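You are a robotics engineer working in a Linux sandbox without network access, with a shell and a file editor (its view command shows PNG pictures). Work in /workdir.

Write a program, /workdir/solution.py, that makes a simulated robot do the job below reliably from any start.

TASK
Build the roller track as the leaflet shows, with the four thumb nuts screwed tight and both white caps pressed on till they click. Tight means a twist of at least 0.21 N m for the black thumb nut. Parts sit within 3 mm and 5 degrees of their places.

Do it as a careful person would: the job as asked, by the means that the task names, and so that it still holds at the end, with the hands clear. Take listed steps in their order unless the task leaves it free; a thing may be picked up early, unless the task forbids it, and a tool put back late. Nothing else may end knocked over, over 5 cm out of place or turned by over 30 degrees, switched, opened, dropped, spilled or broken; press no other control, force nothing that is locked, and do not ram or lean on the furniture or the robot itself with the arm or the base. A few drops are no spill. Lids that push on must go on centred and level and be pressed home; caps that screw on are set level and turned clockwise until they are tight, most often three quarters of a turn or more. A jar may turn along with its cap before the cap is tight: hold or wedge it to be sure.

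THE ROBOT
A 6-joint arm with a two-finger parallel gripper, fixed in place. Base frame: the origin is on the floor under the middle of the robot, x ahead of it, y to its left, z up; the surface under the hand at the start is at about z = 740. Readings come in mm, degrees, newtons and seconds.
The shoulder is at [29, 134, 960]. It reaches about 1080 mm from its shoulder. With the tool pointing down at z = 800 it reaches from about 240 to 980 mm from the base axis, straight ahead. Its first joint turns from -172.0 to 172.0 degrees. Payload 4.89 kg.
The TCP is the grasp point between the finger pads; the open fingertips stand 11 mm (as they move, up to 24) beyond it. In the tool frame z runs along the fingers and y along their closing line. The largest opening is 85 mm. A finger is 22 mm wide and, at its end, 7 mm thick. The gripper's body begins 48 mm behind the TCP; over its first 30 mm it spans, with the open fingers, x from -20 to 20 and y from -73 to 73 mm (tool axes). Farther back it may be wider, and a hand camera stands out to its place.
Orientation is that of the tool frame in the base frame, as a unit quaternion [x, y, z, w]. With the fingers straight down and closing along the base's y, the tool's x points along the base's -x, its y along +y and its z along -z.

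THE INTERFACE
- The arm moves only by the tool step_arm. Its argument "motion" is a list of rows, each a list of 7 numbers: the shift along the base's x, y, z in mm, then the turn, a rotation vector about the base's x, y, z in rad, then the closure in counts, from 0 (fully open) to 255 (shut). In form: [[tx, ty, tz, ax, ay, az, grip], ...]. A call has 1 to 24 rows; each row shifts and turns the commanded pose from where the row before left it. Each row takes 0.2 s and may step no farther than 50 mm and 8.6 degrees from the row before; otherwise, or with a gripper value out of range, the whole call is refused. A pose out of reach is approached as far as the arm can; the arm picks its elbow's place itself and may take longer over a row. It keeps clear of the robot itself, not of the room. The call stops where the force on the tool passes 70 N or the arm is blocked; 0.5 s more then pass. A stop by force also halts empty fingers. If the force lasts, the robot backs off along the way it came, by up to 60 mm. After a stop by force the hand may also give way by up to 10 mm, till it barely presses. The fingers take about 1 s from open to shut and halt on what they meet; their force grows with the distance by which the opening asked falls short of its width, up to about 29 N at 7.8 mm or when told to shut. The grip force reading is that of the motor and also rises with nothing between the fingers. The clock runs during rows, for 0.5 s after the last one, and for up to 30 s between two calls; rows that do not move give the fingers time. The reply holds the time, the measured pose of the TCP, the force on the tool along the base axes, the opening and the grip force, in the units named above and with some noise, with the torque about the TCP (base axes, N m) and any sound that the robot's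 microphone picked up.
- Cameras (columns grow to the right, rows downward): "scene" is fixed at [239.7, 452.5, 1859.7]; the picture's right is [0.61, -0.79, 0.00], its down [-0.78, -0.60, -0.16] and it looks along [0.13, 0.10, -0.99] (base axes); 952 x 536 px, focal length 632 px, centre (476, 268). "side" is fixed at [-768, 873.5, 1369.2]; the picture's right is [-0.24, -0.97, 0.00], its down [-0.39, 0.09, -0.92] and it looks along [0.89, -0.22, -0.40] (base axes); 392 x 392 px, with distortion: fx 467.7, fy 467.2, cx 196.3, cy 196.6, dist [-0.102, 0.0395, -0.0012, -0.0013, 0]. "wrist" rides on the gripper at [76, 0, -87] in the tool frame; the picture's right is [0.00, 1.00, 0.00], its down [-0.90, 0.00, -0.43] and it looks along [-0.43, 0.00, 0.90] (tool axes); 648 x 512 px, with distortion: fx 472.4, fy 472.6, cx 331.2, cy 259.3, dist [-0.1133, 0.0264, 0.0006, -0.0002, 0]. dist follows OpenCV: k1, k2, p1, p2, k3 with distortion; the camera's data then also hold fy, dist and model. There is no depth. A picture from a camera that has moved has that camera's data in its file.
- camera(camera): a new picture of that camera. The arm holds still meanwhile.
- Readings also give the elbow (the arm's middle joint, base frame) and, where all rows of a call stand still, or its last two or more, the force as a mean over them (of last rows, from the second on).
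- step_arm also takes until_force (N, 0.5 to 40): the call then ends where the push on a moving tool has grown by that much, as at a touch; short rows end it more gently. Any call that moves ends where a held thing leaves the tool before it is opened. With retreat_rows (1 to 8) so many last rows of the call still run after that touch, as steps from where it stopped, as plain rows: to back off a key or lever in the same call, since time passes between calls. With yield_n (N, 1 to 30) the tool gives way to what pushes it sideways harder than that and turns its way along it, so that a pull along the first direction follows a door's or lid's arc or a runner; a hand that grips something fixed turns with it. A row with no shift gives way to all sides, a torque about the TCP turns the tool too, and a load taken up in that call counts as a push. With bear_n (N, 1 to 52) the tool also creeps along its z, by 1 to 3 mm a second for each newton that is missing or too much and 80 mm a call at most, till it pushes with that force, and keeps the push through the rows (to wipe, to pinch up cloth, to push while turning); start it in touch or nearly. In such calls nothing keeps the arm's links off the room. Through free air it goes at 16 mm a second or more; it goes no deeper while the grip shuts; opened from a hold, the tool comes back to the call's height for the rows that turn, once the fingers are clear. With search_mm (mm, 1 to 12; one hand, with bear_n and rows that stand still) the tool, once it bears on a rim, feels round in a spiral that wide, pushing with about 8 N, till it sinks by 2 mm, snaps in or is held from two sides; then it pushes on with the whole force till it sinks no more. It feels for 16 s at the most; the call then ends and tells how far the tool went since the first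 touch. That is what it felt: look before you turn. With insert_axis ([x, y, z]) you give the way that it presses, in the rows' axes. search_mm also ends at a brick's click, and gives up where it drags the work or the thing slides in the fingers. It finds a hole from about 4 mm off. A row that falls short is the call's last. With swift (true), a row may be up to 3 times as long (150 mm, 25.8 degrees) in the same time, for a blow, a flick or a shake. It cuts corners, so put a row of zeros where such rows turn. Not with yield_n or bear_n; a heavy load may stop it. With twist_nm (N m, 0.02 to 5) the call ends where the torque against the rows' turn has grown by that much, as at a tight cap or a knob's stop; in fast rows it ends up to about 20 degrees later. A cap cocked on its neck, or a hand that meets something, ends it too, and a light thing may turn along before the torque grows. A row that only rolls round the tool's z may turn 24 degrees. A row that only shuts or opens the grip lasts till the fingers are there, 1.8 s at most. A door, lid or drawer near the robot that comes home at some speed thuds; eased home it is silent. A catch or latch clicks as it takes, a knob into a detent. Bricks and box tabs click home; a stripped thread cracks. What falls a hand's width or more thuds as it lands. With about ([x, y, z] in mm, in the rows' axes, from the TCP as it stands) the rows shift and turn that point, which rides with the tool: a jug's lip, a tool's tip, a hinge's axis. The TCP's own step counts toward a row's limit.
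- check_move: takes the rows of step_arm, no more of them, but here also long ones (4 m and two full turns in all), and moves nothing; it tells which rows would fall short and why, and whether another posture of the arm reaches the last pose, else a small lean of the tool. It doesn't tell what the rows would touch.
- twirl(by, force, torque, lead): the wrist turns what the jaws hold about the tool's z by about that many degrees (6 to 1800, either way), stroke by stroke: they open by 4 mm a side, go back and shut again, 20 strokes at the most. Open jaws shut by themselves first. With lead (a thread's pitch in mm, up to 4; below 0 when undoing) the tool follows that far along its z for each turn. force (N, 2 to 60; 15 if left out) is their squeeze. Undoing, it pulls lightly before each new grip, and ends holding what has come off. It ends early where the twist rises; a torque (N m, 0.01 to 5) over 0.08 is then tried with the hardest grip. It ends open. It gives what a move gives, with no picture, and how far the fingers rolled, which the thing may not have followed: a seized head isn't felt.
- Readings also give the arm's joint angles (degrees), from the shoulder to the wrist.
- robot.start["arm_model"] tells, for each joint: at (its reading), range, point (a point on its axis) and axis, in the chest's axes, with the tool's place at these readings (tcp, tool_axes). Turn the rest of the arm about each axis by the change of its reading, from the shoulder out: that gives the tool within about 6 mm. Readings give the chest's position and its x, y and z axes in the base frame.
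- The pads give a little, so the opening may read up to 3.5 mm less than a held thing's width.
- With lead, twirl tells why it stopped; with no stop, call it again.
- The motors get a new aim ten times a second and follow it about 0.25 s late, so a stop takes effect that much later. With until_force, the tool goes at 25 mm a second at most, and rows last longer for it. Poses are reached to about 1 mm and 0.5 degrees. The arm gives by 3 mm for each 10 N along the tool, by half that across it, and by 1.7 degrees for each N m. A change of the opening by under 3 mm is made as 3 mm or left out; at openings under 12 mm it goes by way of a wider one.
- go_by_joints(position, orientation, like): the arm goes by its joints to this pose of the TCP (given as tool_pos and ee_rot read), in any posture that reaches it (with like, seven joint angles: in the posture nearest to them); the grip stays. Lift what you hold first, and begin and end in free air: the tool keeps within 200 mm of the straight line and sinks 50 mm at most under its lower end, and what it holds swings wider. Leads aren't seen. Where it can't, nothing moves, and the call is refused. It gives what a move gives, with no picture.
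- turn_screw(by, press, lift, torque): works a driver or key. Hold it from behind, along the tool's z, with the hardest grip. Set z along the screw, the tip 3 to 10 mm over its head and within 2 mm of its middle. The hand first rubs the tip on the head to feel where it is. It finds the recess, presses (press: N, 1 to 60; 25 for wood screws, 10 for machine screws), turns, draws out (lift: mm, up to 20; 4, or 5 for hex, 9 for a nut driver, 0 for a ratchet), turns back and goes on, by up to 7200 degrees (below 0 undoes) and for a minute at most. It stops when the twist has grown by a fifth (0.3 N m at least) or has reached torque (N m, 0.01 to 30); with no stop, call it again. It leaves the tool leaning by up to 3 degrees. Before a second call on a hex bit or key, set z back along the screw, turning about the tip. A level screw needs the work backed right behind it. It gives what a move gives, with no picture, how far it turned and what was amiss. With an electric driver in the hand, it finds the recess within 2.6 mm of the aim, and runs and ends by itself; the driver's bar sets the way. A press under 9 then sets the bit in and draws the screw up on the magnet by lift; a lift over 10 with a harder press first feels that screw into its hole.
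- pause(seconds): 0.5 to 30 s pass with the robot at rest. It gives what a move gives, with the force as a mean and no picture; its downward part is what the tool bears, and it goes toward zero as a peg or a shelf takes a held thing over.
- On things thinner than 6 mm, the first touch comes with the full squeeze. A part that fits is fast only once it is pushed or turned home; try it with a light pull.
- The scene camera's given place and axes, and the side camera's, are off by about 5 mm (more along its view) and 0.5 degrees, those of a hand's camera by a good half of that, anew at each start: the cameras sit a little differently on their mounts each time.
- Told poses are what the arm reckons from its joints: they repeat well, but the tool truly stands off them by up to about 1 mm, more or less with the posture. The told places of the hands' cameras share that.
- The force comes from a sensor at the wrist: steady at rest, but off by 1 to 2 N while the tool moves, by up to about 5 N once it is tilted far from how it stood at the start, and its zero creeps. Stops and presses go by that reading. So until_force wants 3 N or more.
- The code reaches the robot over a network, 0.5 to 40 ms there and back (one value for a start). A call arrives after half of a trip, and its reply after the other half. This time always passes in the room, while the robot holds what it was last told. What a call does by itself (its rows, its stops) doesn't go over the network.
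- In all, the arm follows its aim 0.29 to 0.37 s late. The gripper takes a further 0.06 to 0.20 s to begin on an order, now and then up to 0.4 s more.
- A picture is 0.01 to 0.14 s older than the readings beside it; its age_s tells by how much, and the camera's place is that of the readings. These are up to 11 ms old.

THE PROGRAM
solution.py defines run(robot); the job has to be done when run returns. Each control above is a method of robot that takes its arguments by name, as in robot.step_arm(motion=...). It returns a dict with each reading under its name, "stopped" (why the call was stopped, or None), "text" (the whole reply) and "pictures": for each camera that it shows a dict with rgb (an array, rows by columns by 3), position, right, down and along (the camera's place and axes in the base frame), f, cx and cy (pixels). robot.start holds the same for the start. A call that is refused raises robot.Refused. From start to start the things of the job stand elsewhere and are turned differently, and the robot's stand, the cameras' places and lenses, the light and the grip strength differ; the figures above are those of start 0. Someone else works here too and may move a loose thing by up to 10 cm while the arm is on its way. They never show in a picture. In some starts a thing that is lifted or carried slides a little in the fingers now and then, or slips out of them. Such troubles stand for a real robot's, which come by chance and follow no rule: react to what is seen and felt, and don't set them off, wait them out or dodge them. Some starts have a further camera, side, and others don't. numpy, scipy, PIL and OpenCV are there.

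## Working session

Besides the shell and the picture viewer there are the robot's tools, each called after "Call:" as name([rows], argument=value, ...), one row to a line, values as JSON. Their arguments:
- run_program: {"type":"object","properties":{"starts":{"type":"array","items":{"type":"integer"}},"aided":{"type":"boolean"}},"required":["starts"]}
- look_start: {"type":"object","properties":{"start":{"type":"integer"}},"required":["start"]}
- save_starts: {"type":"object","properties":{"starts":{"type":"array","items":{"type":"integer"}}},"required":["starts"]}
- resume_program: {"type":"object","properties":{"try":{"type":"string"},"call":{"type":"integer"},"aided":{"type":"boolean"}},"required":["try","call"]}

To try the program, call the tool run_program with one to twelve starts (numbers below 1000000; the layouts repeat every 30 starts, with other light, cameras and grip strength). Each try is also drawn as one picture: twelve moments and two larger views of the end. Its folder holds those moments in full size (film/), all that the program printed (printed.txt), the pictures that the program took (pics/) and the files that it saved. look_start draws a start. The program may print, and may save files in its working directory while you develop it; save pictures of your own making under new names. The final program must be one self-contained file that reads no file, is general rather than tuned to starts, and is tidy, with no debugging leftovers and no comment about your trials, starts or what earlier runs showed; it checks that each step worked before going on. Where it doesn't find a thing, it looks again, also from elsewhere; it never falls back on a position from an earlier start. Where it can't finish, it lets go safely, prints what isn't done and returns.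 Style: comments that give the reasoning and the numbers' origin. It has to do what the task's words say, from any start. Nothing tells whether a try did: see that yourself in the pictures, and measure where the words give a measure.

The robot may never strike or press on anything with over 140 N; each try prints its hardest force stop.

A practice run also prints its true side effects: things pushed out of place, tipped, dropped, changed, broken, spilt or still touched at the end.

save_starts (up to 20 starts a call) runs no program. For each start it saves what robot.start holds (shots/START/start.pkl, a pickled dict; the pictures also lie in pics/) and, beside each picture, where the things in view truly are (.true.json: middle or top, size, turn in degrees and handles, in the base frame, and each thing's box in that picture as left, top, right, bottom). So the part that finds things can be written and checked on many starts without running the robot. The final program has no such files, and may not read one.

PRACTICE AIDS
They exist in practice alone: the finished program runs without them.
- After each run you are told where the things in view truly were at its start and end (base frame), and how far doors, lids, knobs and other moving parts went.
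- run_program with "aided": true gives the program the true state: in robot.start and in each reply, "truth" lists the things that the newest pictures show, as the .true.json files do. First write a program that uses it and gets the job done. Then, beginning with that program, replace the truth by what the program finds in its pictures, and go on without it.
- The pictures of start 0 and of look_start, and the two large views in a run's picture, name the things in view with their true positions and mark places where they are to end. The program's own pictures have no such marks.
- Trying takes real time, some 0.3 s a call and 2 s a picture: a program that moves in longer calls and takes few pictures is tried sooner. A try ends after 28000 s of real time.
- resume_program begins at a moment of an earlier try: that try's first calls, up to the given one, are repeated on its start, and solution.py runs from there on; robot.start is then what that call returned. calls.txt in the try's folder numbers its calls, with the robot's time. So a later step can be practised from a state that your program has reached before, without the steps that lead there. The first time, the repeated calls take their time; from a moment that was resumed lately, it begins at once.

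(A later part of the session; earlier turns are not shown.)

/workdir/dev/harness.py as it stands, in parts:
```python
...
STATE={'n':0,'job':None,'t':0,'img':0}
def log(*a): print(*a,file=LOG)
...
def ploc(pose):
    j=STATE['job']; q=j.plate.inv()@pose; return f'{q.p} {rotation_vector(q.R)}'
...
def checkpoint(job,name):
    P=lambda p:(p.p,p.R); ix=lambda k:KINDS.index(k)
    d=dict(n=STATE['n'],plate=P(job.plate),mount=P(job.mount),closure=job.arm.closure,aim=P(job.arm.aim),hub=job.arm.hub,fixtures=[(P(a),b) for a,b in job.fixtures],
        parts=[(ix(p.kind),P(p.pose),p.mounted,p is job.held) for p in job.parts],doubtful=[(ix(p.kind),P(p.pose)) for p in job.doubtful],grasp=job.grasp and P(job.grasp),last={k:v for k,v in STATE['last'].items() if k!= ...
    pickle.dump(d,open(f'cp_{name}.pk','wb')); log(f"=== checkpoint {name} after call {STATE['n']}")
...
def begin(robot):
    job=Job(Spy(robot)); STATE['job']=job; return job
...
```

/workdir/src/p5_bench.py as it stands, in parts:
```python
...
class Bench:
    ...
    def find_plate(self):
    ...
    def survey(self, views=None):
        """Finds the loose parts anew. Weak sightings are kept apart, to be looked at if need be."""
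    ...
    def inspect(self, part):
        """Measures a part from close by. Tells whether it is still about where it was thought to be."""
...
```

```bash
cd /workdir && sed -n 141,160p runs/017_start3/log.txt | cut -c1-520; grep -n "STEP 0" runs/017_start6/log.txt; sed -n '/STEP 0/,+32p' runs/017_start6/log.txt | cut -c1-420
```

```text
   #99 t188/161 4 {'until_force': 4} at [-269.   -56.    25.7] F [-4.1 -0.6 -0.7] T [ 0.13 -0.16  0.1 ] op 24.0/44 
> let_go rail
   #100 t189/161 2  at [-269.   -56.    25.7] F [-4.3 -0.7  0.2] T [ 0.12 -0.23  0.09] op 31.2/0 
   #101 t191/163 4  at [-287.8  -56.8   34.6] F [-3.  -0.4  0.4] T [ 0.17 -0.23  0.06] op 31.2/0 out of reach, approached as far as the arm can: row 3 (row 3: joint 3 at its end (1 is at the shoulder); short by 10.0 mm and 0.0 degrees)
! let_go: a pose was out of reach
! put_down: a pose was out of reach
! topple: a pose was out of reach
! restage: a pose was out of reach
!!! near rail: a pose was out of reach
> recover
   #102 t192/164 2  at [-287.5  -56.9   34.5] F [-3.2 -0.4  0.4] T [ 0.15 -0.23  0.04] op 31.2/0 
   #103 t193/165 6  at [-283.2  -66.9  106.7] F [-4.1 -0.8  0.2] T [ 0.13 -0.3   0.08] op 31.2/0 
   #104 t195/165 2  at [-283.2  -66.9  106.6] F [-4.3 -0.7  0.1] T [ 0.11 -0.31  0.07] op 84.8/0 
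   #105 t201/168 24  at [-177.3   -4.3  160.1] F [-0.3 -0.3  0. ] T [ 0.02 -0.04  0.  ] op 84.8/0 
   #106 t201/168 1  at [-177.4   -4.4  160. ] F [-0.2 -0.3  0.1] T [ 0.03 -0.03  0.  ] op 84.8/0 
   #108 t203/170 7  at [-239.3 -108.4  175.1] F [-1.1 -0.8  0.3] T [ 0.09 -0.18  0.02] op 84.8/0 
  fit[inspect] rail 0.86 [-238.43  -55.83   -4.71] [69.95 70.13 68.94] d=[-2.32 -0.35 -2.71] [91.    0.12  0.15]
    TRUE-est (own axes) [ 0.2  0.7 -1.3] {'yaw': -135.0, 'tilt': 90, 'foot_top_z': [752.0, 770.0]}
> restage rail
> topple rail
43:##### STEP 0 far rail
##### STEP 0 far rail
   #28 t62/67 2  at [ -0.3 -49.6  85.5] F [ 0.1 -0.1 -0.7] T [0.04 0.03 0.  ] op 85.2/0 
   #29 t66/68 14  at [-152.3 -106.9  143.2] F [ 0.2  0.2 -0.2] T [-0.04  0.01  0.01] op 85.2/0 
   #31 t68/70 7  at [-206.7  -24.   156.9] F [ 1.1 -2.1  0.7] T [0.28 0.12 0.1 ] op 85.2/0 
  fit[inspect] rail 0.83 [-220.46  -55.34   -2.18] [ 0.16 -0.11 89.98] d=[-1.89  0.68 -0.18] [ 0.03 -0.17 -0.02]
    TRUE-est (own axes) [-0.9  0.2  0.7] {'yaw': -135.0, 'tilt': 0, 'foot_top_z': [752.0, 776.0]}
> plan rail  15 3 
< plan [0.2s] tool [-220.45  -55.39   15.24] tilt 0 roll 12 pitch 0 grasp [ 0.    0.   17.43] margin 16
> take rail   16
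   #33 t74/75 16  at [-220.   -55.5   61.2] F [ 0.6 -0.3  0.1] T [0.01 0.08 0.03] op 85.2/0 
   #35 t76/77 2  at [-220.4  -55.7   61.2] F [ 0.1 -0.4  0.1] T [0.01 0.04 0.02] op 33.6/0 
   #36 t78/78 7 {'until_force': 6} at [-221.4  -55.3   35.6] F [0.1 0.1 0.3] T [-0.04  0.02  0.  ] op 33.6/0 
   #37 t80/78 4 {'until_force': 6} at [-220.4  -55.    23.5] F [ 0.4 -0.8  0. ] T [0.09 0.05 0.01] op 33.6/0 
   #38 t81/79 3 {'until_force': 6} at [-220.3  -55.1   15.1] F [-0.5 -0.5  0.6] T [ 0.06 -0.06  0.01] op 33.6/0 
   #39 t82/80 2  at [-220.2  -55.    15.1] F [-0.  -0.4  0.7] T [-0.32  0.02 -0.01] op 18.0/36 
   #40 t84/81 5  at [-220.4  -55.2   59.7] F [ 0.  -0.1 -1.8] T [ 0.    0.   -0.01] op 18.0/36 
  fit[check_hold] rail 0.90 [-219.97  -54.79   42.66] [ 0.12 -0.04 89.93] d=[ 0.21  0.08 -0.05] [-0.03  0.06 -0.07]
    TRUE-est (own axes) [-1.3  0.8  0.8] {'yaw': -135.0, 'tilt': 0, 'foot_top_z': [796.0, 821.0]}
> bring  15
   #42 t88/84 19  at [-0.7 80.9 92.6] F [ 0.1 -0.4 -1.6] T [0.05 0.02 0.01] op 18.0/36 
  fit[check_hold] rail 0.89 [ 0.01 84.4  75.86] [ -0.81 -16.53 178.85] d=[0.   0.04 0.2 ] [-0.03  0.57 -0.05]
    TRUE-est (own axes) [0.  0.6 0.9] {'yaw': -45.0, 'tilt': 10, 'foot_top_z': [828.0, 855.0]}
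   #44 t90/86 2 {'until_force': 5} at [-0.5 79.4 86.2] F [-0.4 -0.2 -1.9] T [ 0.02 -0.05  0.  ] op 18.0/36 
   #45 t91/87 2 {'until_force': 5} at [-0.5 79.6 81.2] F [ 0.1 -0.4 -2.2] T [ 0.07  0.   -0.01] op 18.0/36 
   #46 t109/109 3 {'bear_n': 8, 'insert_axis': [0, 0, -1], 'search_mm': 4} at [-2.  81.  56.9] F [ 0.1 -0.9  5.2] T [-0.49 -0.1   1.03] op 19.6/36 out of reach, approached as far as the arm can: row 3 (row 3: the arm is stretched; short by 0.0 mm and 0.0 degrees) | the tool went since the first touch: [-0.4, 1.9, -7.0]
!!! far rail: a pose was out of reach
> recover
   #47 t110/111 2  at [-2.  81.  56.8] F [0.7 0.4 6.3] T [-0.59 -0.11  1.02] op 19.6/36 
   #48 t114/117 19  at [-218.5  -50.    49.8] F [ 5.1  5.5 13.5] T [-0.3  -0.16  0.95] op 22.0/36 heard: thud, thud, thud, thud
   #49 t116/118 6 {'until_force': 4} at [-217.2  -49.7   50.9] F [ 3.9 -4.5  5.7] T [ 0.03 -0.04  0.6 ] op 21.2/36 stopped in row 3: FORCE
> let_go rail
   #50 t117/119 2  at [-217.5  -50.5   51.1] F [ 1.4 -6.1  3.9] T [0.35 0.11 0.08] op 24.4/0 
   #51 t119/120 4  at [-219.   -51.4   76.8] F [  1.3 -10.1  -0.8] T [0.52 0.11 0.02] op 24.4/0 
```

```bash
cd /workdir && sed -n '/STEP 0/,+50p' runs/017_start9/log.txt | cut -c1-330 | grep -v "^   #.*op 85" | head -60; ls runs/017_start3; cat runs/017_start6/printed.txt | head
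```

```text
##### STEP 0 far rail
  fit[inspect] rail 0.81 [-220.31  -55.01   -1.8 ] [ 0.2   0.23 90.01] d=[0.32 0.4  0.2 ] [0.28 0.02 0.01]
    TRUE-est (own axes) [-0.8 -0.9 -0. ] {'yaw': -135.0, 'tilt': 0, 'foot_top_z': [752.0, 776.0]}
> plan rail  15 3 
< plan [0.3s] tool [-220.22  -55.     15.63] tilt 0 roll 5 pitch 0 grasp [ 0.    0.   17.43] margin 16
> take rail   16
! take: the rail is no longer where it was
!!! far rail: the rail is no longer where it was
> recover
  fit[inspect] rail 0.93 [-275.27  -55.18   -1.74] [ -0.23   0.26 -90.01] d=[-2.18 -1.03  0.26] [ -0.03  -0.5  179.99]
    TRUE-est (own axes) [ 0.6  0.7 -0.1] {'yaw': 45.0, 'tilt': 0, 'foot_top_z': [752.0, 776.0]}
> plan rail  15 3 
< plan [0.1s] tool [-275.18  -55.19   15.69] tilt 0 roll 9 pitch 0 grasp [ 0.    0.   17.43] margin 16
> take rail   16
   #47 t96/87 2  at [-274.4  -54.9   60.4] F [0.4 0.3 0.2] T [-0.03  0.06  0.02] op 34.3/0 
   #48 t98/88 7 {'until_force': 6} at [-274.7  -55.3   35.7] F [ 0.6 -0.1  0.4] T [0.02 0.09 0.01] op 34.3/0 
   #49 t99/88 3 {'until_force': 6} at [-275.4  -54.9   23.8] F [ 0.2 -0.2  0.5] T [0.01 0.04 0.01] op 34.3/0 
   #50 t101/89 3 {'until_force': 6} at [-275.4  -54.6   15.8] F [0.3 0.  0.7] T [-0.01  0.05  0.02] op 34.3/0 
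   #51 t102/91 2  at [-275.5  -54.7   15.9] F [0.4 0.2 0.9] T [-0.13  0.06  0.01] op 17.9/20 
   #52 t104/92 5  at [-275.4  -55.    60.4] F [ 0.5  0.1 -1.7] T [-0.02  0.08 -0.02] op 17.9/20 
  fit[check_hold] rail 0.91 [-276.08  -55.79   43.24] [ -0.09   0.18 -90.16] d=[ 0.33 -0.17  0.54] [ 0.06  0.13 -0.09]
    TRUE-est (own axes) [ 0.3 -0.1 -0.5] {'yaw': 45.0, 'tilt': 0, 'foot_top_z': [796.0, 821.0]}
> bring  15
   #54 t108/96 14  at [-0.2 80.7 93.2] F [-0.8 -0.1 -1.1] T [-0.01 -0.12 -0.02] op 17.9/20 
  fit[check_hold] rail 0.93 [-0.67 83.75 75.99] [  -0.45   14.49 -179.14] d=[-0.16 -0.17  0.19] [ 0.03 -0.36 -0.04]
    TRUE-est (own axes) [ 0.1 -0.   0.4] {'yaw': -45.0, 'tilt': 9, 'foot_top_z': [828.0, 855.0]}
   #56 t109/98 2 {'until_force': 5} at [ 0.7 80.5 86.3] F [-0.2 -0.5 -1.2] T [ 0.05 -0.02  0.01] op 17.9/20 
   #57 t110/99 2 {'until_force': 5} at [ 0.5 80.  80.6] F [-0.2  0.1 -0.9] T [-0.03 -0.03  0.  ] op 17.9/20 
   #58 t116/108 3 {'bear_n': 8, 'insert_axis': [0, 0, -1], 'search_mm': 4} at [ 0.3 81.2 64.5] F [-0.3  1.4  5.3] T [ 0.02 -0.05 -0.06] op 17.9/19 the tool went since the first touch: [0.4, 0.4, 0.0] | stopped in row 3: it sank and bears again, or is held from two sides; the commanded pose is now the measured one
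> let_go rail 10
   #59 t117/110 2  at [ 0.2 81.5 63.5] F [-0.6 -0.5  0.6] T [ 0.06 -0.08  0.  ] op 27.6/0 
   #60 t118/110 4  at [ 0.6 77.8 93.6] F [-0.3 -0.  -0.1] T [-0.01 -0.04 -0.02] op 27.6/0 
> settle rail 
  fit[settle] rail 0.97 [-0.72 84.35 12.88] [ -0.17  -1.55 179.84] d=[0.72 0.65 0.88] [-0.99  0.11 -0.15]
    TRUE-est (own axes) [-0.5  0.1 -0.7] {'yaw': -45.0, 'tilt': 0, 'foot_top_z': [766.0, 790.0]}
=== checkpoint 0 after call 65
##### STEP 1 near rail
calls.txt
cp_0.pk
cp_survey.pk
film
film.png
fits
log.txt
pics
printed.txt
solution.py
far rail: a pose was out of reach
far rail: the fingers met something on their way to the rail
far rail: the fingers met something on their way to the rail
far rail: the fingers met something on their way to the rail
far rail: the fingers met something on their way to the rail
FAILED Trouble('far rail failed')
```

```bash
cd /workdir && df -h . | tail -1; nproc; free -g | head -2; ls runs/017_start9/pics | head -8; cat runs/017_start9/pics/$(ls runs/017_start9/pics | grep wrist.json | head -1) | tr -d ' \n'; echo; head -5 runs/017_start9/calls.txt | cut -c1-200; du -sh runs
```

```text
/dev/vda        252G  2.3G   79G   3% /
2
               total        used        free      shared  buff/cache   available
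Mem:               3           0           3           0           0           3
000_scene.json
000_scene.png
000_side.json
000_side.png
000_wrist.json
000_wrist.png
002_wrist.json
002_wrist.png
{"position":[65.0,418.7,1167.8],"right":[-0.0005,1.0,0.0007],"down":[0.9025,0.0001,0.4306],"along":[0.4306,0.0009,-0.9025],"f":472.4,"cx":331.2,"cy":259.3,"fy":472.6,"dist":[-0.1133,0.0264,0.0006,-0.0002,0],"model":"radial","age_s":0.117}
1 4.2 s step_arm
2 4.3 s camera
3 6.4 s step_arm
4 6.4 s camera
5 8.5 s step_arm
655M	runs
```

```bash
cd /workdir && cat > solution.py <<'EOF'
import sys; sys.path.insert(0,'/workdir/dev')
from harness import *
def run(robot):
    job=begin(robot)
    job.survey(job.find_plate()); checkpoint(job,'survey')
    for part in list(job.parts):
        if part.kind is ROLLER and abs(job.plate.inv()(part.pose.p)[1]+55)<100: continue
        p0=part.pose; n0=STATE['n']
        ok=job.inspect(part)
        log('INSPECT',part.kind.name,ok,n0,STATE['n'],ploc(part.pose))
        if not ok: print('bad',part.kind.name)
    checkpoint(job,'all')
    print([sum(p.kind is k for p in job.parts) for k in KINDS])
EOF
(sleep 150; free -m; ps aux --sort=-rss | head -5 | cut -c1-200) > /tmp/mem.txt 2>&1 &
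```

```text
(no output)
```

Call:
run_program(starts=[0,1,2,3,4,5,6,7,8,9], aided=true)

```text
start 0: the program ran to its end; ended at 168 s after 90 calls; force stops 0; side effects: none; picture: runs/018_start0/film.png
truly, at the start (base frame, mm): notched rail middle [306.0, 688.0, 764.0], turned -135.0 degrees; guide bar middle [191.0, 731.0, 760.0], turned -136.0 degrees; notched rail middle [267.0, 727.0, 764.0], turned 45.0 degrees; guide bar middle [207.0, 868.0, 760.0], turned -147.0 degrees; track roller middle [581.0, 220.0, 766.0], turned 45.0 degrees; track roller middle [619.0, 259.0, 766.0], turned 45.0 degrees; track roller middle [658.0, 298.0, 766.0], turned 45.0 degrees; track roller middle [697.0, 337.0, 766.0], turned 45.0 degrees; track roller middle [736.0, 375.0, 766.0], turned 45.0 degrees; track roller middle [775.0, 414.0, 766.0], turned 45.0 degrees; end stop middle [438.0, 448.0, 775.0], turned -147.0 degrees; black thumb nut middle [290.0, 441.0, 755.0], turned -51.0 degrees; black thumb nut middle [330.0, 515.0, 760.0], turned -28.0 degrees; black thumb nut middle [244.0, 521.0, 760.0], turned -172.0 degrees; black thumb nut middle [374.0, 436.0, 760.0], turned -45.0 degrees; pin cap middle [491.0, 286.0, 760.0], turned 89.0 degrees
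truly, at the end (base frame, mm): notched rail middle [306.0, 688.0, 764.0], turned -135.0 degrees; guide bar middle [191.0, 731.0, 760.0], turned -136.0 degrees; notched rail middle [267.0, 727.0, 764.0], turned 45.0 degrees; guide bar middle [207.0, 868.0, 760.0], turned -147.0 degrees; track roller middle [581.0, 220.0, 766.0], turned 45.0 degrees; track roller middle [619.0, 259.0, 766.0], turned 45.0 degrees; track roller middle [658.0, 298.0, 766.0], turned 45.0 degrees; track roller middle [697.0, 337.0, 766.0], turned 45.0 degrees; track roller middle [736.0, 375.0, 766.0], turned 45.0 degrees; track roller middle [775.0, 414.0, 766.0], turned 45.0 degrees; end stop middle [438.0, 448.0, 775.0], turned -147.0 degrees; black thumb nut middle [290.0, 441.0, 755.0], turned -51.0 degrees; black thumb nut middle [330.0, 515.0, 760.0], turned -28.0 degrees; black thumb nut middle [244.0, 521.0, 760.0], turned -172.0 degrees; black thumb nut middle [374.0, 436.0, 760.0], turned -45.0 degrees; pin cap middle [491.0, 286.0, 760.0], turned 89.0 degrees
[2, 2, 1, 6, 3, 2]

start 1: the program ran to its end; ended at 177 s after 96 calls; force stops 0; side effects: none; picture: runs/018_start1/film.png
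truly, at the start (base frame, mm): notched rail middle [448.0, 759.0, 764.0], turned -135.0 degrees; guide bar middle [373.0, 840.0, 760.0], turned 45.0 degrees; notched rail middle [443.0, 836.0, 764.0], turned -139.0 degrees; guide bar middle [254.0, 906.0, 756.0], turned -117.0 degrees; track roller middle [722.0, 291.0, 766.0], turned 45.0 degrees; track roller middle [761.0, 330.0, 766.0], turned 45.0 degrees; track roller middle [800.0, 368.0, 766.0], turned 45.0 degrees; track roller middle [839.0, 407.0, 766.0], turned 45.0 degrees; track roller middle [878.0, 446.0, 766.0], turned 45.0 degrees; track roller middle [916.0, 485.0, 766.0], turned 45.0 degrees; end stop middle [617.0, 462.0, 775.0], turned 45.0 degrees; black thumb nut middle [354.0, 599.0, 753.0], turned -76.0 degrees; black thumb nut middle [463.0, 623.0, 760.0], turned 96.0 degrees; black thumb nut middle [459.0, 528.0, 760.0], turned 13.0 degrees; black thumb nut middle [531.0, 487.0, 760.0], turned 120.0 degrees; pin cap middle [619.0, 389.0, 760.0], turned 32.0 degrees
truly, at the end (base frame, mm): notched rail middle [448.0, 759.0, 764.0], turned -135.0 degrees; guide bar middle [373.0, 840.0, 760.0], turned 45.0 degrees; notched rail middle [443.0, 836.0, 764.0], turned -139.0 degrees; guide bar middle [254.0, 906.0, 756.0], turned -117.0 degrees; track roller middle [722.0, 291.0, 766.0], turned 45.0 degrees; track roller middle [761.0, 330.0, 766.0], turned 45.0 degrees; track roller middle [800.0, 368.0, 766.0], turned 45.0 degrees; track roller middle [839.0, 407.0, 766.0], turned 45.0 degrees; track roller middle [878.0, 446.0, 766.0], turned 45.0 degrees; track roller middle [916.0, 485.0, 766.0], turned 45.0 degrees; end stop middle [617.0, 462.0, 775.0], turned 45.0 degrees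; black thumb nut middle [354.0, 599.0, 753.0], turned -76.0 degrees; black thumb nut middle [463.0, 623.0, 760.0], turned 96.0 degrees; black thumb nut middle [459.0, 528.0, 760.0], turned 13.0 degrees; black thumb nut middle [531.0, 487.0, 760.0], turned 120.0 degrees; pin cap middle [619.0, 389.0, 760.0], turned 32.0 degrees
[2, 2, 1, 6, 4, 2]

start 2: the program ran to its end; ended at 184 s after 97 calls; force stops 0; side effects: none; picture: runs/018_start2/film.png
truly, at the start (base frame, mm): notched rail middle [412.0, 653.0, 764.0], turned -135.0 degrees; guide bar middle [338.0, 734.0, 760.0], turned 45.0 degrees; notched rail middle [373.0, 692.0, 764.0], turned 45.0 degrees; guide bar middle [276.0, 741.0, 760.0], turned 44.0 degrees; track roller middle [687.0, 185.0, 766.0], turned 45.0 degrees; track roller middle [726.0, 223.0, 766.0], turned 45.0 degrees; track roller middle [764.0, 262.0, 766.0], turned 45.0 degrees; track roller middle [803.0, 301.0, 766.0], turned 45.0 degrees; track roller middle [842.0, 340.0, 766.0], turned 45.0 degrees; track roller middle [881.0, 379.0, 766.0], turned 45.0 degrees; end stop middle [582.0, 356.0, 775.0], turned 45.0 degrees; black thumb nut middle [470.0, 385.0, 760.0], turned 142.0 degrees; black thumb nut middle [413.0, 505.0, 760.0], turned 40.0 degrees; black thumb nut middle [355.0, 529.0, 760.0], turned -125.0 degrees; black thumb nut middle [504.0, 334.0, 760.0], turned 161.0 degrees; pin cap middle [452.0, 435.0, 760.0], turned -103.0 degrees
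truly, at the end (base frame, mm): notched rail middle [412.0, 653.0, 764.0], turned -135.0 degrees; guide bar middle [338.0, 734.0, 760.0], turned 45.0 degrees; notched rail middle [373.0, 692.0, 764.0], turned 45.0 degrees; guide bar middle [276.0, 741.0, 760.0], turned 44.0 degrees; track roller middle [687.0, 185.0, 766.0], turned 45.0 degrees; track roller middle [726.0, 223.0, 766.0], turned 45.0 degrees; track roller middle [764.0, 262.0, 766.0], turned 45.0 degrees; track roller middle [803.0, 301.0, 766.0], turned 45.0 degrees; track roller middle [842.0, 340.0, 766.0], turned 45.0 degrees; track roller middle [881.0, 379.0, 766.0], turned 45.0 degrees; end stop middle [582.0, 356.0, 775.0], turned 45.0 degrees; black thumb nut middle [470.0, 385.0, 760.0], turned 142.0 degrees; black thumb nut middle [413.0, 505.0, 760.0], turned 40.0 degrees; black thumb nut middle [355.0, 529.0, 760.0], turned -125.0 degrees; black thumb nut middle [504.0, 334.0, 760.0], turned 161.0 degrees; pin cap middle [452.0, 435.0, 760.0], turned -104.0 degrees
[2, 2, 1, 6, 4, 2]

start 3: the program ran to its end; ended at 163 s after 89 calls; force stops 0; side effects: none; picture: runs/018_start3/film.png
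truly, at the start (base frame, mm): notched rail middle [377.0, 688.0, 764.0], turned -135.0 degrees; guide bar middle [235.0, 895.0, 749.0], turned -143.0 degrees; notched rail middle [338.0, 727.0, 764.0], turned 45.0 degrees; guide bar middle [244.0, 774.0, 760.0], turned 41.0 degrees; track roller middle [651.0, 220.0, 766.0], turned 45.0 degrees; track roller middle [690.0, 259.0, 766.0], turned 45.0 degrees; track roller middle [729.0, 298.0, 766.0], turned 45.0 degrees; track roller middle [768.0, 337.0, 766.0], turned 45.0 degrees; track roller middle [807.0, 375.0, 766.0], turned 45.0 degrees; track roller middle [846.0, 414.0, 766.0], turned 45.0 degrees; end stop middle [585.0, 325.0, 775.0], turned 119.0 degrees; black thumb nut middle [361.0, 467.0, 760.0], turned -169.0 degrees; black thumb nut middle [326.0, 549.0, 760.0], turned -24.0 degrees; black thumb nut middle [499.0, 307.0, 755.0], turned 135.0 degrees; black thumb nut middle [426.0, 452.0, 760.0], turned 32.0 degrees; pin cap middle [435.0, 397.0, 760.0], turned 93.0 degrees
truly, at the end (base frame, mm): notched rail middle [377.0, 688.0, 764.0], turned -135.0 degrees; guide bar middle [235.0, 895.0, 749.0], turned -143.0 degrees; notched rail middle [338.0, 727.0, 764.0], turned 45.0 degrees; guide bar middle [244.0, 774.0, 760.0], turned 41.0 degrees; track roller middle [651.0, 220.0, 766.0], turned 45.0 degrees; track roller middle [690.0, 259.0, 766.0], turned 45.0 degrees; track roller middle [729.0, 298.0, 766.0], turned 45.0 degrees; track roller middle [768.0, 337.0, 766.0], turned 45.0 degrees; track roller middle [807.0, 375.0, 766.0], turned 45.0 degrees; track roller middle [846.0, 414.0, 766.0], turned 45.0 degrees; end stop middle [585.0, 325.0, 775.0], turned 119.0 degrees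; black thumb nut middle [361.0, 467.0, 760.0], turned -169.0 degrees; black thumb nut middle [326.0, 549.0, 760.0], turned -24.0 degrees; black thumb nut middle [499.0, 307.0, 755.0], turned 135.0 degrees; black thumb nut middle [426.0, 452.0, 760.0], turned 32.0 degrees; pin cap middle [435.0, 397.0, 760.0], turned 93.0 degrees
[2, 2, 1, 6, 3, 2]

start 4: the program ran to its end; ended at 181 s after 95 calls; force stops 0; side effects: none; picture: runs/018_start4/film.png
truly, at the start (base frame, mm): notched rail middle [342.0, 653.0, 764.0], turned -135.0 degrees; guide bar middle [160.0, 800.0, 755.0], turned -127.0 degrees; notched rail middle [286.0, 704.0, 764.0], turned -144.0 degrees; guide bar middle [235.0, 757.0, 760.0], turned -132.0 degrees; track roller middle [616.0, 185.0, 766.0], turned 45.0 degrees; track roller middle [655.0, 223.0, 766.0], turned 45.0 degrees; track roller middle [694.0, 262.0, 766.0], turned 45.0 degrees; track roller middle [733.0, 301.0, 766.0], turned 45.0 degrees; track roller middle [771.0, 340.0, 766.0], turned 45.0 degrees; track roller middle [810.0, 379.0, 766.0], turned 45.0 degrees; end stop middle [540.0, 284.0, 775.0], turned -45.0 degrees; black thumb nut middle [378.0, 438.0, 760.0], turned -126.0 degrees; black thumb nut middle [389.0, 369.0, 760.0], turned -174.0 degrees; black thumb nut middle [262.0, 508.0, 760.0], turned 133.0 degrees; black thumb nut middle [419.0, 467.0, 760.0], turned 32.0 degrees; pin cap middle [631.0, 377.0, 760.0], turned 57.0 degrees
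truly, at the end (base frame, mm): notched rail middle [342.0, 653.0, 764.0], turned -135.0 degrees; guide bar middle [160.0, 800.0, 755.0], turned -127.0 degrees; notched rail middle [286.0, 704.0, 764.0], turned -144.0 degrees; guide bar middle [235.0, 757.0, 760.0], turned -132.0 degrees; track roller middle [616.0, 185.0, 766.0], turned 45.0 degrees; track roller middle [655.0, 223.0, 766.0], turned 45.0 degrees; track roller middle [694.0, 262.0, 766.0], turned 45.0 degrees; track roller middle [733.0, 301.0, 766.0], turned 45.0 degrees; track roller middle [771.0, 340.0, 766.0], turned 45.0 degrees; track roller middle [810.0, 379.0, 766.0], turned 45.0 degrees; end stop middle [540.0, 284.0, 775.0], turned -45.0 degrees; black thumb nut middle [378.0, 438.0, 760.0], turned -126.0 degrees; black thumb nut middle [389.0, 369.0, 760.0], turned -174.0 degrees; black thumb nut middle [262.0, 508.0, 760.0], turned 133.0 degrees; black thumb nut middle [419.0, 467.0, 760.0], turned 32.0 degrees; pin cap middle [631.0, 377.0, 760.0], turned 57.0 degrees
[2, 2, 1, 6, 4, 2]

start 5: the program ran to its end; ended at 180 s after 96 calls; force stops 0; side effects: none; picture: runs/018_start5/film.png
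truly, at the start (base frame, mm): notched rail middle [342.0, 794.0, 764.0], turned -135.0 degrees; guide bar middle [267.0, 875.0, 760.0], turned 45.0 degrees; notched rail middle [303.0, 833.0, 764.0], turned 45.0 degrees; guide bar middle [189.0, 952.0, 759.0], turned 67.0 degrees; track roller middle [616.0, 326.0, 766.0], turned 45.0 degrees; track roller middle [655.0, 365.0, 766.0], turned 45.0 degrees; track roller middle [694.0, 404.0, 766.0], turned 45.0 degrees; track roller middle [733.0, 443.0, 766.0], turned 45.0 degrees; track roller middle [771.0, 482.0, 766.0], turned 45.0 degrees; track roller middle [810.0, 520.0, 766.0], turned 45.0 degrees; end stop middle [532.0, 463.0, 775.0], turned -140.0 degrees; black thumb nut middle [331.0, 684.0, 760.0], turned -45.0 degrees; black thumb nut middle [336.0, 616.0, 760.0], turned -45.0 degrees; black thumb nut middle [280.0, 629.0, 760.0], turned -121.0 degrees; black thumb nut middle [423.0, 513.0, 760.0], turned -164.0 degrees; pin cap middle [520.0, 392.0, 760.0], turned 97.0 degrees
truly, at the end (base frame, mm): notched rail middle [342.0, 794.0, 764.0], turned -135.0 degrees; guide bar middle [267.0, 875.0, 760.0], turned 45.0 degrees; notched rail middle [303.0, 833.0, 764.0], turned 45.0 degrees; guide bar middle [189.0, 952.0, 759.0], turned 67.0 degrees; track roller middle [616.0, 326.0, 766.0], turned 45.0 degrees; track roller middle [655.0, 365.0, 766.0], turned 45.0 degrees; track roller middle [694.0, 404.0, 766.0], turned 45.0 degrees; track roller middle [733.0, 443.0, 766.0], turned 45.0 degrees; track roller middle [771.0, 482.0, 766.0], turned 45.0 degrees; track roller middle [810.0, 520.0, 766.0], turned 45.0 degrees; end stop middle [532.0, 463.0, 775.0], turned -140.0 degrees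; black thumb nut middle [331.0, 684.0, 760.0], turned -45.0 degrees; black thumb nut middle [336.0, 616.0, 760.0], turned -45.0 degrees; black thumb nut middle [280.0, 629.0, 760.0], turned -121.0 degrees; black thumb nut middle [423.0, 513.0, 760.0], turned -164.0 degrees; pin cap middle [520.0, 392.0, 760.0], turned 97.0 degrees
[2, 2, 1, 6, 4, 2]

start 6: the program ran to its end; ended at 172 s after 95 calls; force stops 0; side effects: none; picture: runs/018_start6/film.png
truly, at the start (base frame, mm): notched rail middle [412.0, 794.0, 764.0], turned -135.0 degrees; guide bar middle [332.0, 861.0, 760.0], turned -140.0 degrees; notched rail middle [373.0, 833.0, 764.0], turned 45.0 degrees; guide bar middle [278.0, 983.0, 748.0], turned 45.0 degrees; track roller middle [687.0, 326.0, 766.0], turned 45.0 degrees; track roller middle [726.0, 365.0, 766.0], turned 45.0 degrees; track roller middle [764.0, 404.0, 766.0], turned 45.0 degrees; track roller middle [803.0, 443.0, 766.0], turned 45.0 degrees; track roller middle [842.0, 482.0, 766.0], turned 45.0 degrees; track roller middle [881.0, 520.0, 766.0], turned 45.0 degrees; end stop middle [582.0, 497.0, 775.0], turned 45.0 degrees; black thumb nut middle [433.0, 585.0, 760.0], turned -114.0 degrees; black thumb nut middle [487.0, 483.0, 760.0], turned -151.0 degrees; black thumb nut middle [556.0, 451.0, 760.0], turned -37.0 degrees; black thumb nut middle [349.0, 653.0, 760.0], turned 166.0 degrees; pin cap middle [433.0, 663.0, 760.0], turned 158.0 degrees
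truly, at the end (base frame, mm): notched rail middle [412.0, 794.0, 764.0], turned -135.0 degrees; guide bar middle [332.0, 861.0, 760.0], turned -140.0 degrees; notched rail middle [373.0, 833.0, 764.0], turned 45.0 degrees; guide bar middle [278.0, 983.0, 748.0], turned 45.0 degrees; track roller middle [687.0, 326.0, 766.0], turned 45.0 degrees; track roller middle [726.0, 365.0, 766.0], turned 45.0 degrees; track roller middle [764.0, 404.0, 766.0], turned 45.0 degrees; track roller middle [803.0, 443.0, 766.0], turned 45.0 degrees; track roller middle [842.0, 482.0, 766.0], turned 45.0 degrees; track roller middle [881.0, 520.0, 766.0], turned 45.0 degrees; end stop middle [582.0, 497.0, 775.0], turned 45.0 degrees; black thumb nut middle [433.0, 585.0, 760.0], turned -114.0 degrees; black thumb nut middle [487.0, 483.0, 760.0], turned -151.0 degrees; black thumb nut middle [556.0, 451.0, 760.0], turned -37.0 degrees; black thumb nut middle [349.0, 653.0, 760.0], turned 166.0 degrees; pin cap middle [433.0, 663.0, 760.0], turned 158.0 degrees
[2, 2, 1, 6, 4, 2]

start 7: the program ran to its end; ended at 178 s after 95 calls; force stops 0; side effects: none; picture: runs/018_start7/film.png
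truly, at the start (base frame, mm): notched rail middle [377.0, 759.0, 764.0], turned -135.0 degrees; guide bar middle [303.0, 840.0, 760.0], turned 45.0 degrees; notched rail middle [338.0, 798.0, 764.0], turned 45.0 degrees; guide bar middle [315.0, 900.0, 760.0], turned 46.0 degrees; track roller middle [651.0, 291.0, 766.0], turned 45.0 degrees; track roller middle [690.0, 330.0, 766.0], turned 45.0 degrees; track roller middle [729.0, 368.0, 766.0], turned 45.0 degrees; track roller middle [768.0, 407.0, 766.0], turned 45.0 degrees; track roller middle [807.0, 446.0, 766.0], turned 45.0 degrees; track roller middle [846.0, 485.0, 766.0], turned 45.0 degrees; end stop middle [547.0, 462.0, 775.0], turned 45.0 degrees; black thumb nut middle [358.0, 610.0, 760.0], turned 97.0 degrees; black thumb nut middle [389.0, 540.0, 760.0], turned -115.0 degrees; black thumb nut middle [309.0, 574.0, 754.0], turned 116.0 degrees; black thumb nut middle [448.0, 570.0, 760.0], turned 148.0 degrees; pin cap middle [436.0, 511.0, 760.0], turned -38.0 degrees
truly, at the end (base frame, mm): notched rail middle [377.0, 759.0, 764.0], turned -135.0 degrees; guide bar middle [303.0, 840.0, 760.0], turned 45.0 degrees; notched rail middle [338.0, 798.0, 764.0], turned 45.0 degrees; guide bar middle [315.0, 900.0, 760.0], turned 46.0 degrees; track roller middle [651.0, 291.0, 766.0], turned 45.0 degrees; track roller middle [690.0, 330.0, 766.0], turned 45.0 degrees; track roller middle [729.0, 368.0, 766.0], turned 45.0 degrees; track roller middle [768.0, 407.0, 766.0], turned 45.0 degrees; track roller middle [807.0, 446.0, 766.0], turned 45.0 degrees; track roller middle [846.0, 485.0, 766.0], turned 45.0 degrees; end stop middle [547.0, 462.0, 775.0], turned 45.0 degrees; black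 thumb nut middle [358.0, 610.0, 760.0], turned 97.0 degrees; black thumb nut middle [389.0, 540.0, 760.0], turned -115.0 degrees; black thumb nut middle [309.0, 574.0, 754.0], turned 116.0 degrees; black thumb nut middle [448.0, 570.0, 760.0], turned 148.0 degrees; pin cap middle [436.0, 511.0, 760.0], turned -38.0 degrees
[2, 2, 1, 6, 4, 2]

start 8: the program ran to its end; ended at 175 s after 96 calls; force stops 0; side effects: none; picture: runs/018_start8/film.png
truly, at the start (base frame, mm): notched rail middle [271.0, 653.0, 764.0], turned -135.0 degrees; guide bar middle [197.0, 734.0, 760.0], turned 45.0 degrees; notched rail middle [232.0, 692.0, 764.0], turned 45.0 degrees; guide bar middle [132.0, 774.0, 760.0], turned -122.0 degrees; track roller middle [545.0, 185.0, 766.0], turned 45.0 degrees; track roller middle [584.0, 223.0, 766.0], turned 45.0 degrees; track roller middle [623.0, 262.0, 766.0], turned 45.0 degrees; track roller middle [662.0, 301.0, 766.0], turned 45.0 degrees; track roller middle [701.0, 340.0, 766.0], turned 45.0 degrees; track roller middle [740.0, 379.0, 766.0], turned 45.0 degrees; end stop middle [470.0, 351.0, 775.0], turned -146.0 degrees; black thumb nut middle [458.0, 286.0, 760.0], turned 36.0 degrees; black thumb nut middle [245.0, 545.0, 760.0], turned -92.0 degrees; black thumb nut middle [297.0, 433.0, 760.0], turned 156.0 degrees; black thumb nut middle [345.0, 468.0, 760.0], turned 165.0 degrees; pin cap middle [405.0, 347.0, 760.0], turned 131.0 degrees
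truly, at the end (base frame, mm): notched rail middle [271.0, 653.0, 764.0], turned -135.0 degrees; guide bar middle [197.0, 734.0, 760.0], turned 45.0 degrees; notched rail middle [232.0, 692.0, 764.0], turned 45.0 degrees; guide bar middle [132.0, 774.0, 760.0], turned -122.0 degrees; track roller middle [545.0, 185.0, 766.0], turned 45.0 degrees; track roller middle [584.0, 223.0, 766.0], turned 45.0 degrees; track roller middle [623.0, 262.0, 766.0], turned 45.0 degrees; track roller middle [662.0, 301.0, 766.0], turned 45.0 degrees; track roller middle [701.0, 340.0, 766.0], turned 45.0 degrees; track roller middle [740.0, 379.0, 766.0], turned 45.0 degrees; end stop middle [470.0, 351.0, 775.0], turned -146.0 degrees; black thumb nut middle [458.0, 286.0, 760.0], turned 36.0 degrees; black thumb nut middle [245.0, 545.0, 760.0], turned -92.0 degrees; black thumb nut middle [297.0, 433.0, 760.0], turned 156.0 degrees; black thumb nut middle [345.0, 468.0, 760.0], turned 165.0 degrees; pin cap middle [405.0, 347.0, 760.0], turned 131.0 degrees
[2, 2, 1, 6, 4, 2]

start 9: the program ran to its end; ended at 167 s after 89 calls; force stops 0; side effects: none; picture: runs/018_start9/film.png
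truly, at the start (base frame, mm): notched rail middle [483.0, 723.0, 764.0], turned -135.0 degrees; guide bar middle [342.0, 874.0, 760.0], turned -135.0 degrees; notched rail middle [444.0, 762.0, 764.0], turned 45.0 degrees; guide bar middle [442.0, 852.0, 760.0], turned 39.0 degrees; track roller middle [757.0, 255.0, 766.0], turned 45.0 degrees; track roller middle [796.0, 294.0, 766.0], turned 45.0 degrees; track roller middle [835.0, 333.0, 766.0], turned 45.0 degrees; track roller middle [874.0, 372.0, 766.0], turned 45.0 degrees; track roller middle [913.0, 411.0, 766.0], turned 45.0 degrees; track roller middle [952.0, 450.0, 766.0], turned 45.0 degrees; end stop middle [653.0, 426.0, 775.0], turned 45.0 degrees; black thumb nut middle [482.0, 587.0, 760.0], turned 87.0 degrees; black thumb nut middle [494.0, 453.0, 755.0], turned 137.0 degrees; black thumb nut middle [518.0, 434.0, 753.0], turned 138.0 degrees; black thumb nut middle [565.0, 513.0, 760.0], turned -1.0 degrees; pin cap middle [586.0, 436.0, 760.0], turned 50.0 degrees
truly, at the end (base frame, mm): notched rail middle [483.0, 723.0, 764.0], turned -135.0 degrees; guide bar middle [342.0, 874.0, 760.0], turned -135.0 degrees; notched rail middle [444.0, 762.0, 764.0], turned 45.0 degrees; guide bar middle [442.0, 852.0, 760.0], turned 39.0 degrees; track roller middle [757.0, 255.0, 766.0], turned 45.0 degrees; track roller middle [796.0, 294.0, 766.0], turned 45.0 degrees; track roller middle [835.0, 333.0, 766.0], turned 45.0 degrees; track roller middle [874.0, 372.0, 766.0], turned 45.0 degrees; track roller middle [913.0, 411.0, 766.0], turned 45.0 degrees; track roller middle [952.0, 450.0, 766.0], turned 45.0 degrees; end stop middle [653.0, 426.0, 775.0], turned 45.0 degrees; black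 thumb nut middle [482.0, 587.0, 760.0], turned 87.0 degrees; black thumb nut middle [494.0, 453.0, 755.0], turned 137.0 degrees; black thumb nut middle [518.0, 434.0, 753.0], turned 138.0 degrees; black thumb nut middle [565.0, 513.0, 760.0], turned -1.0 degrees; pin cap middle [586.0, 436.0, 760.0], turned 50.0 degrees
[2, 2, 1, 6, 3, 2]
```

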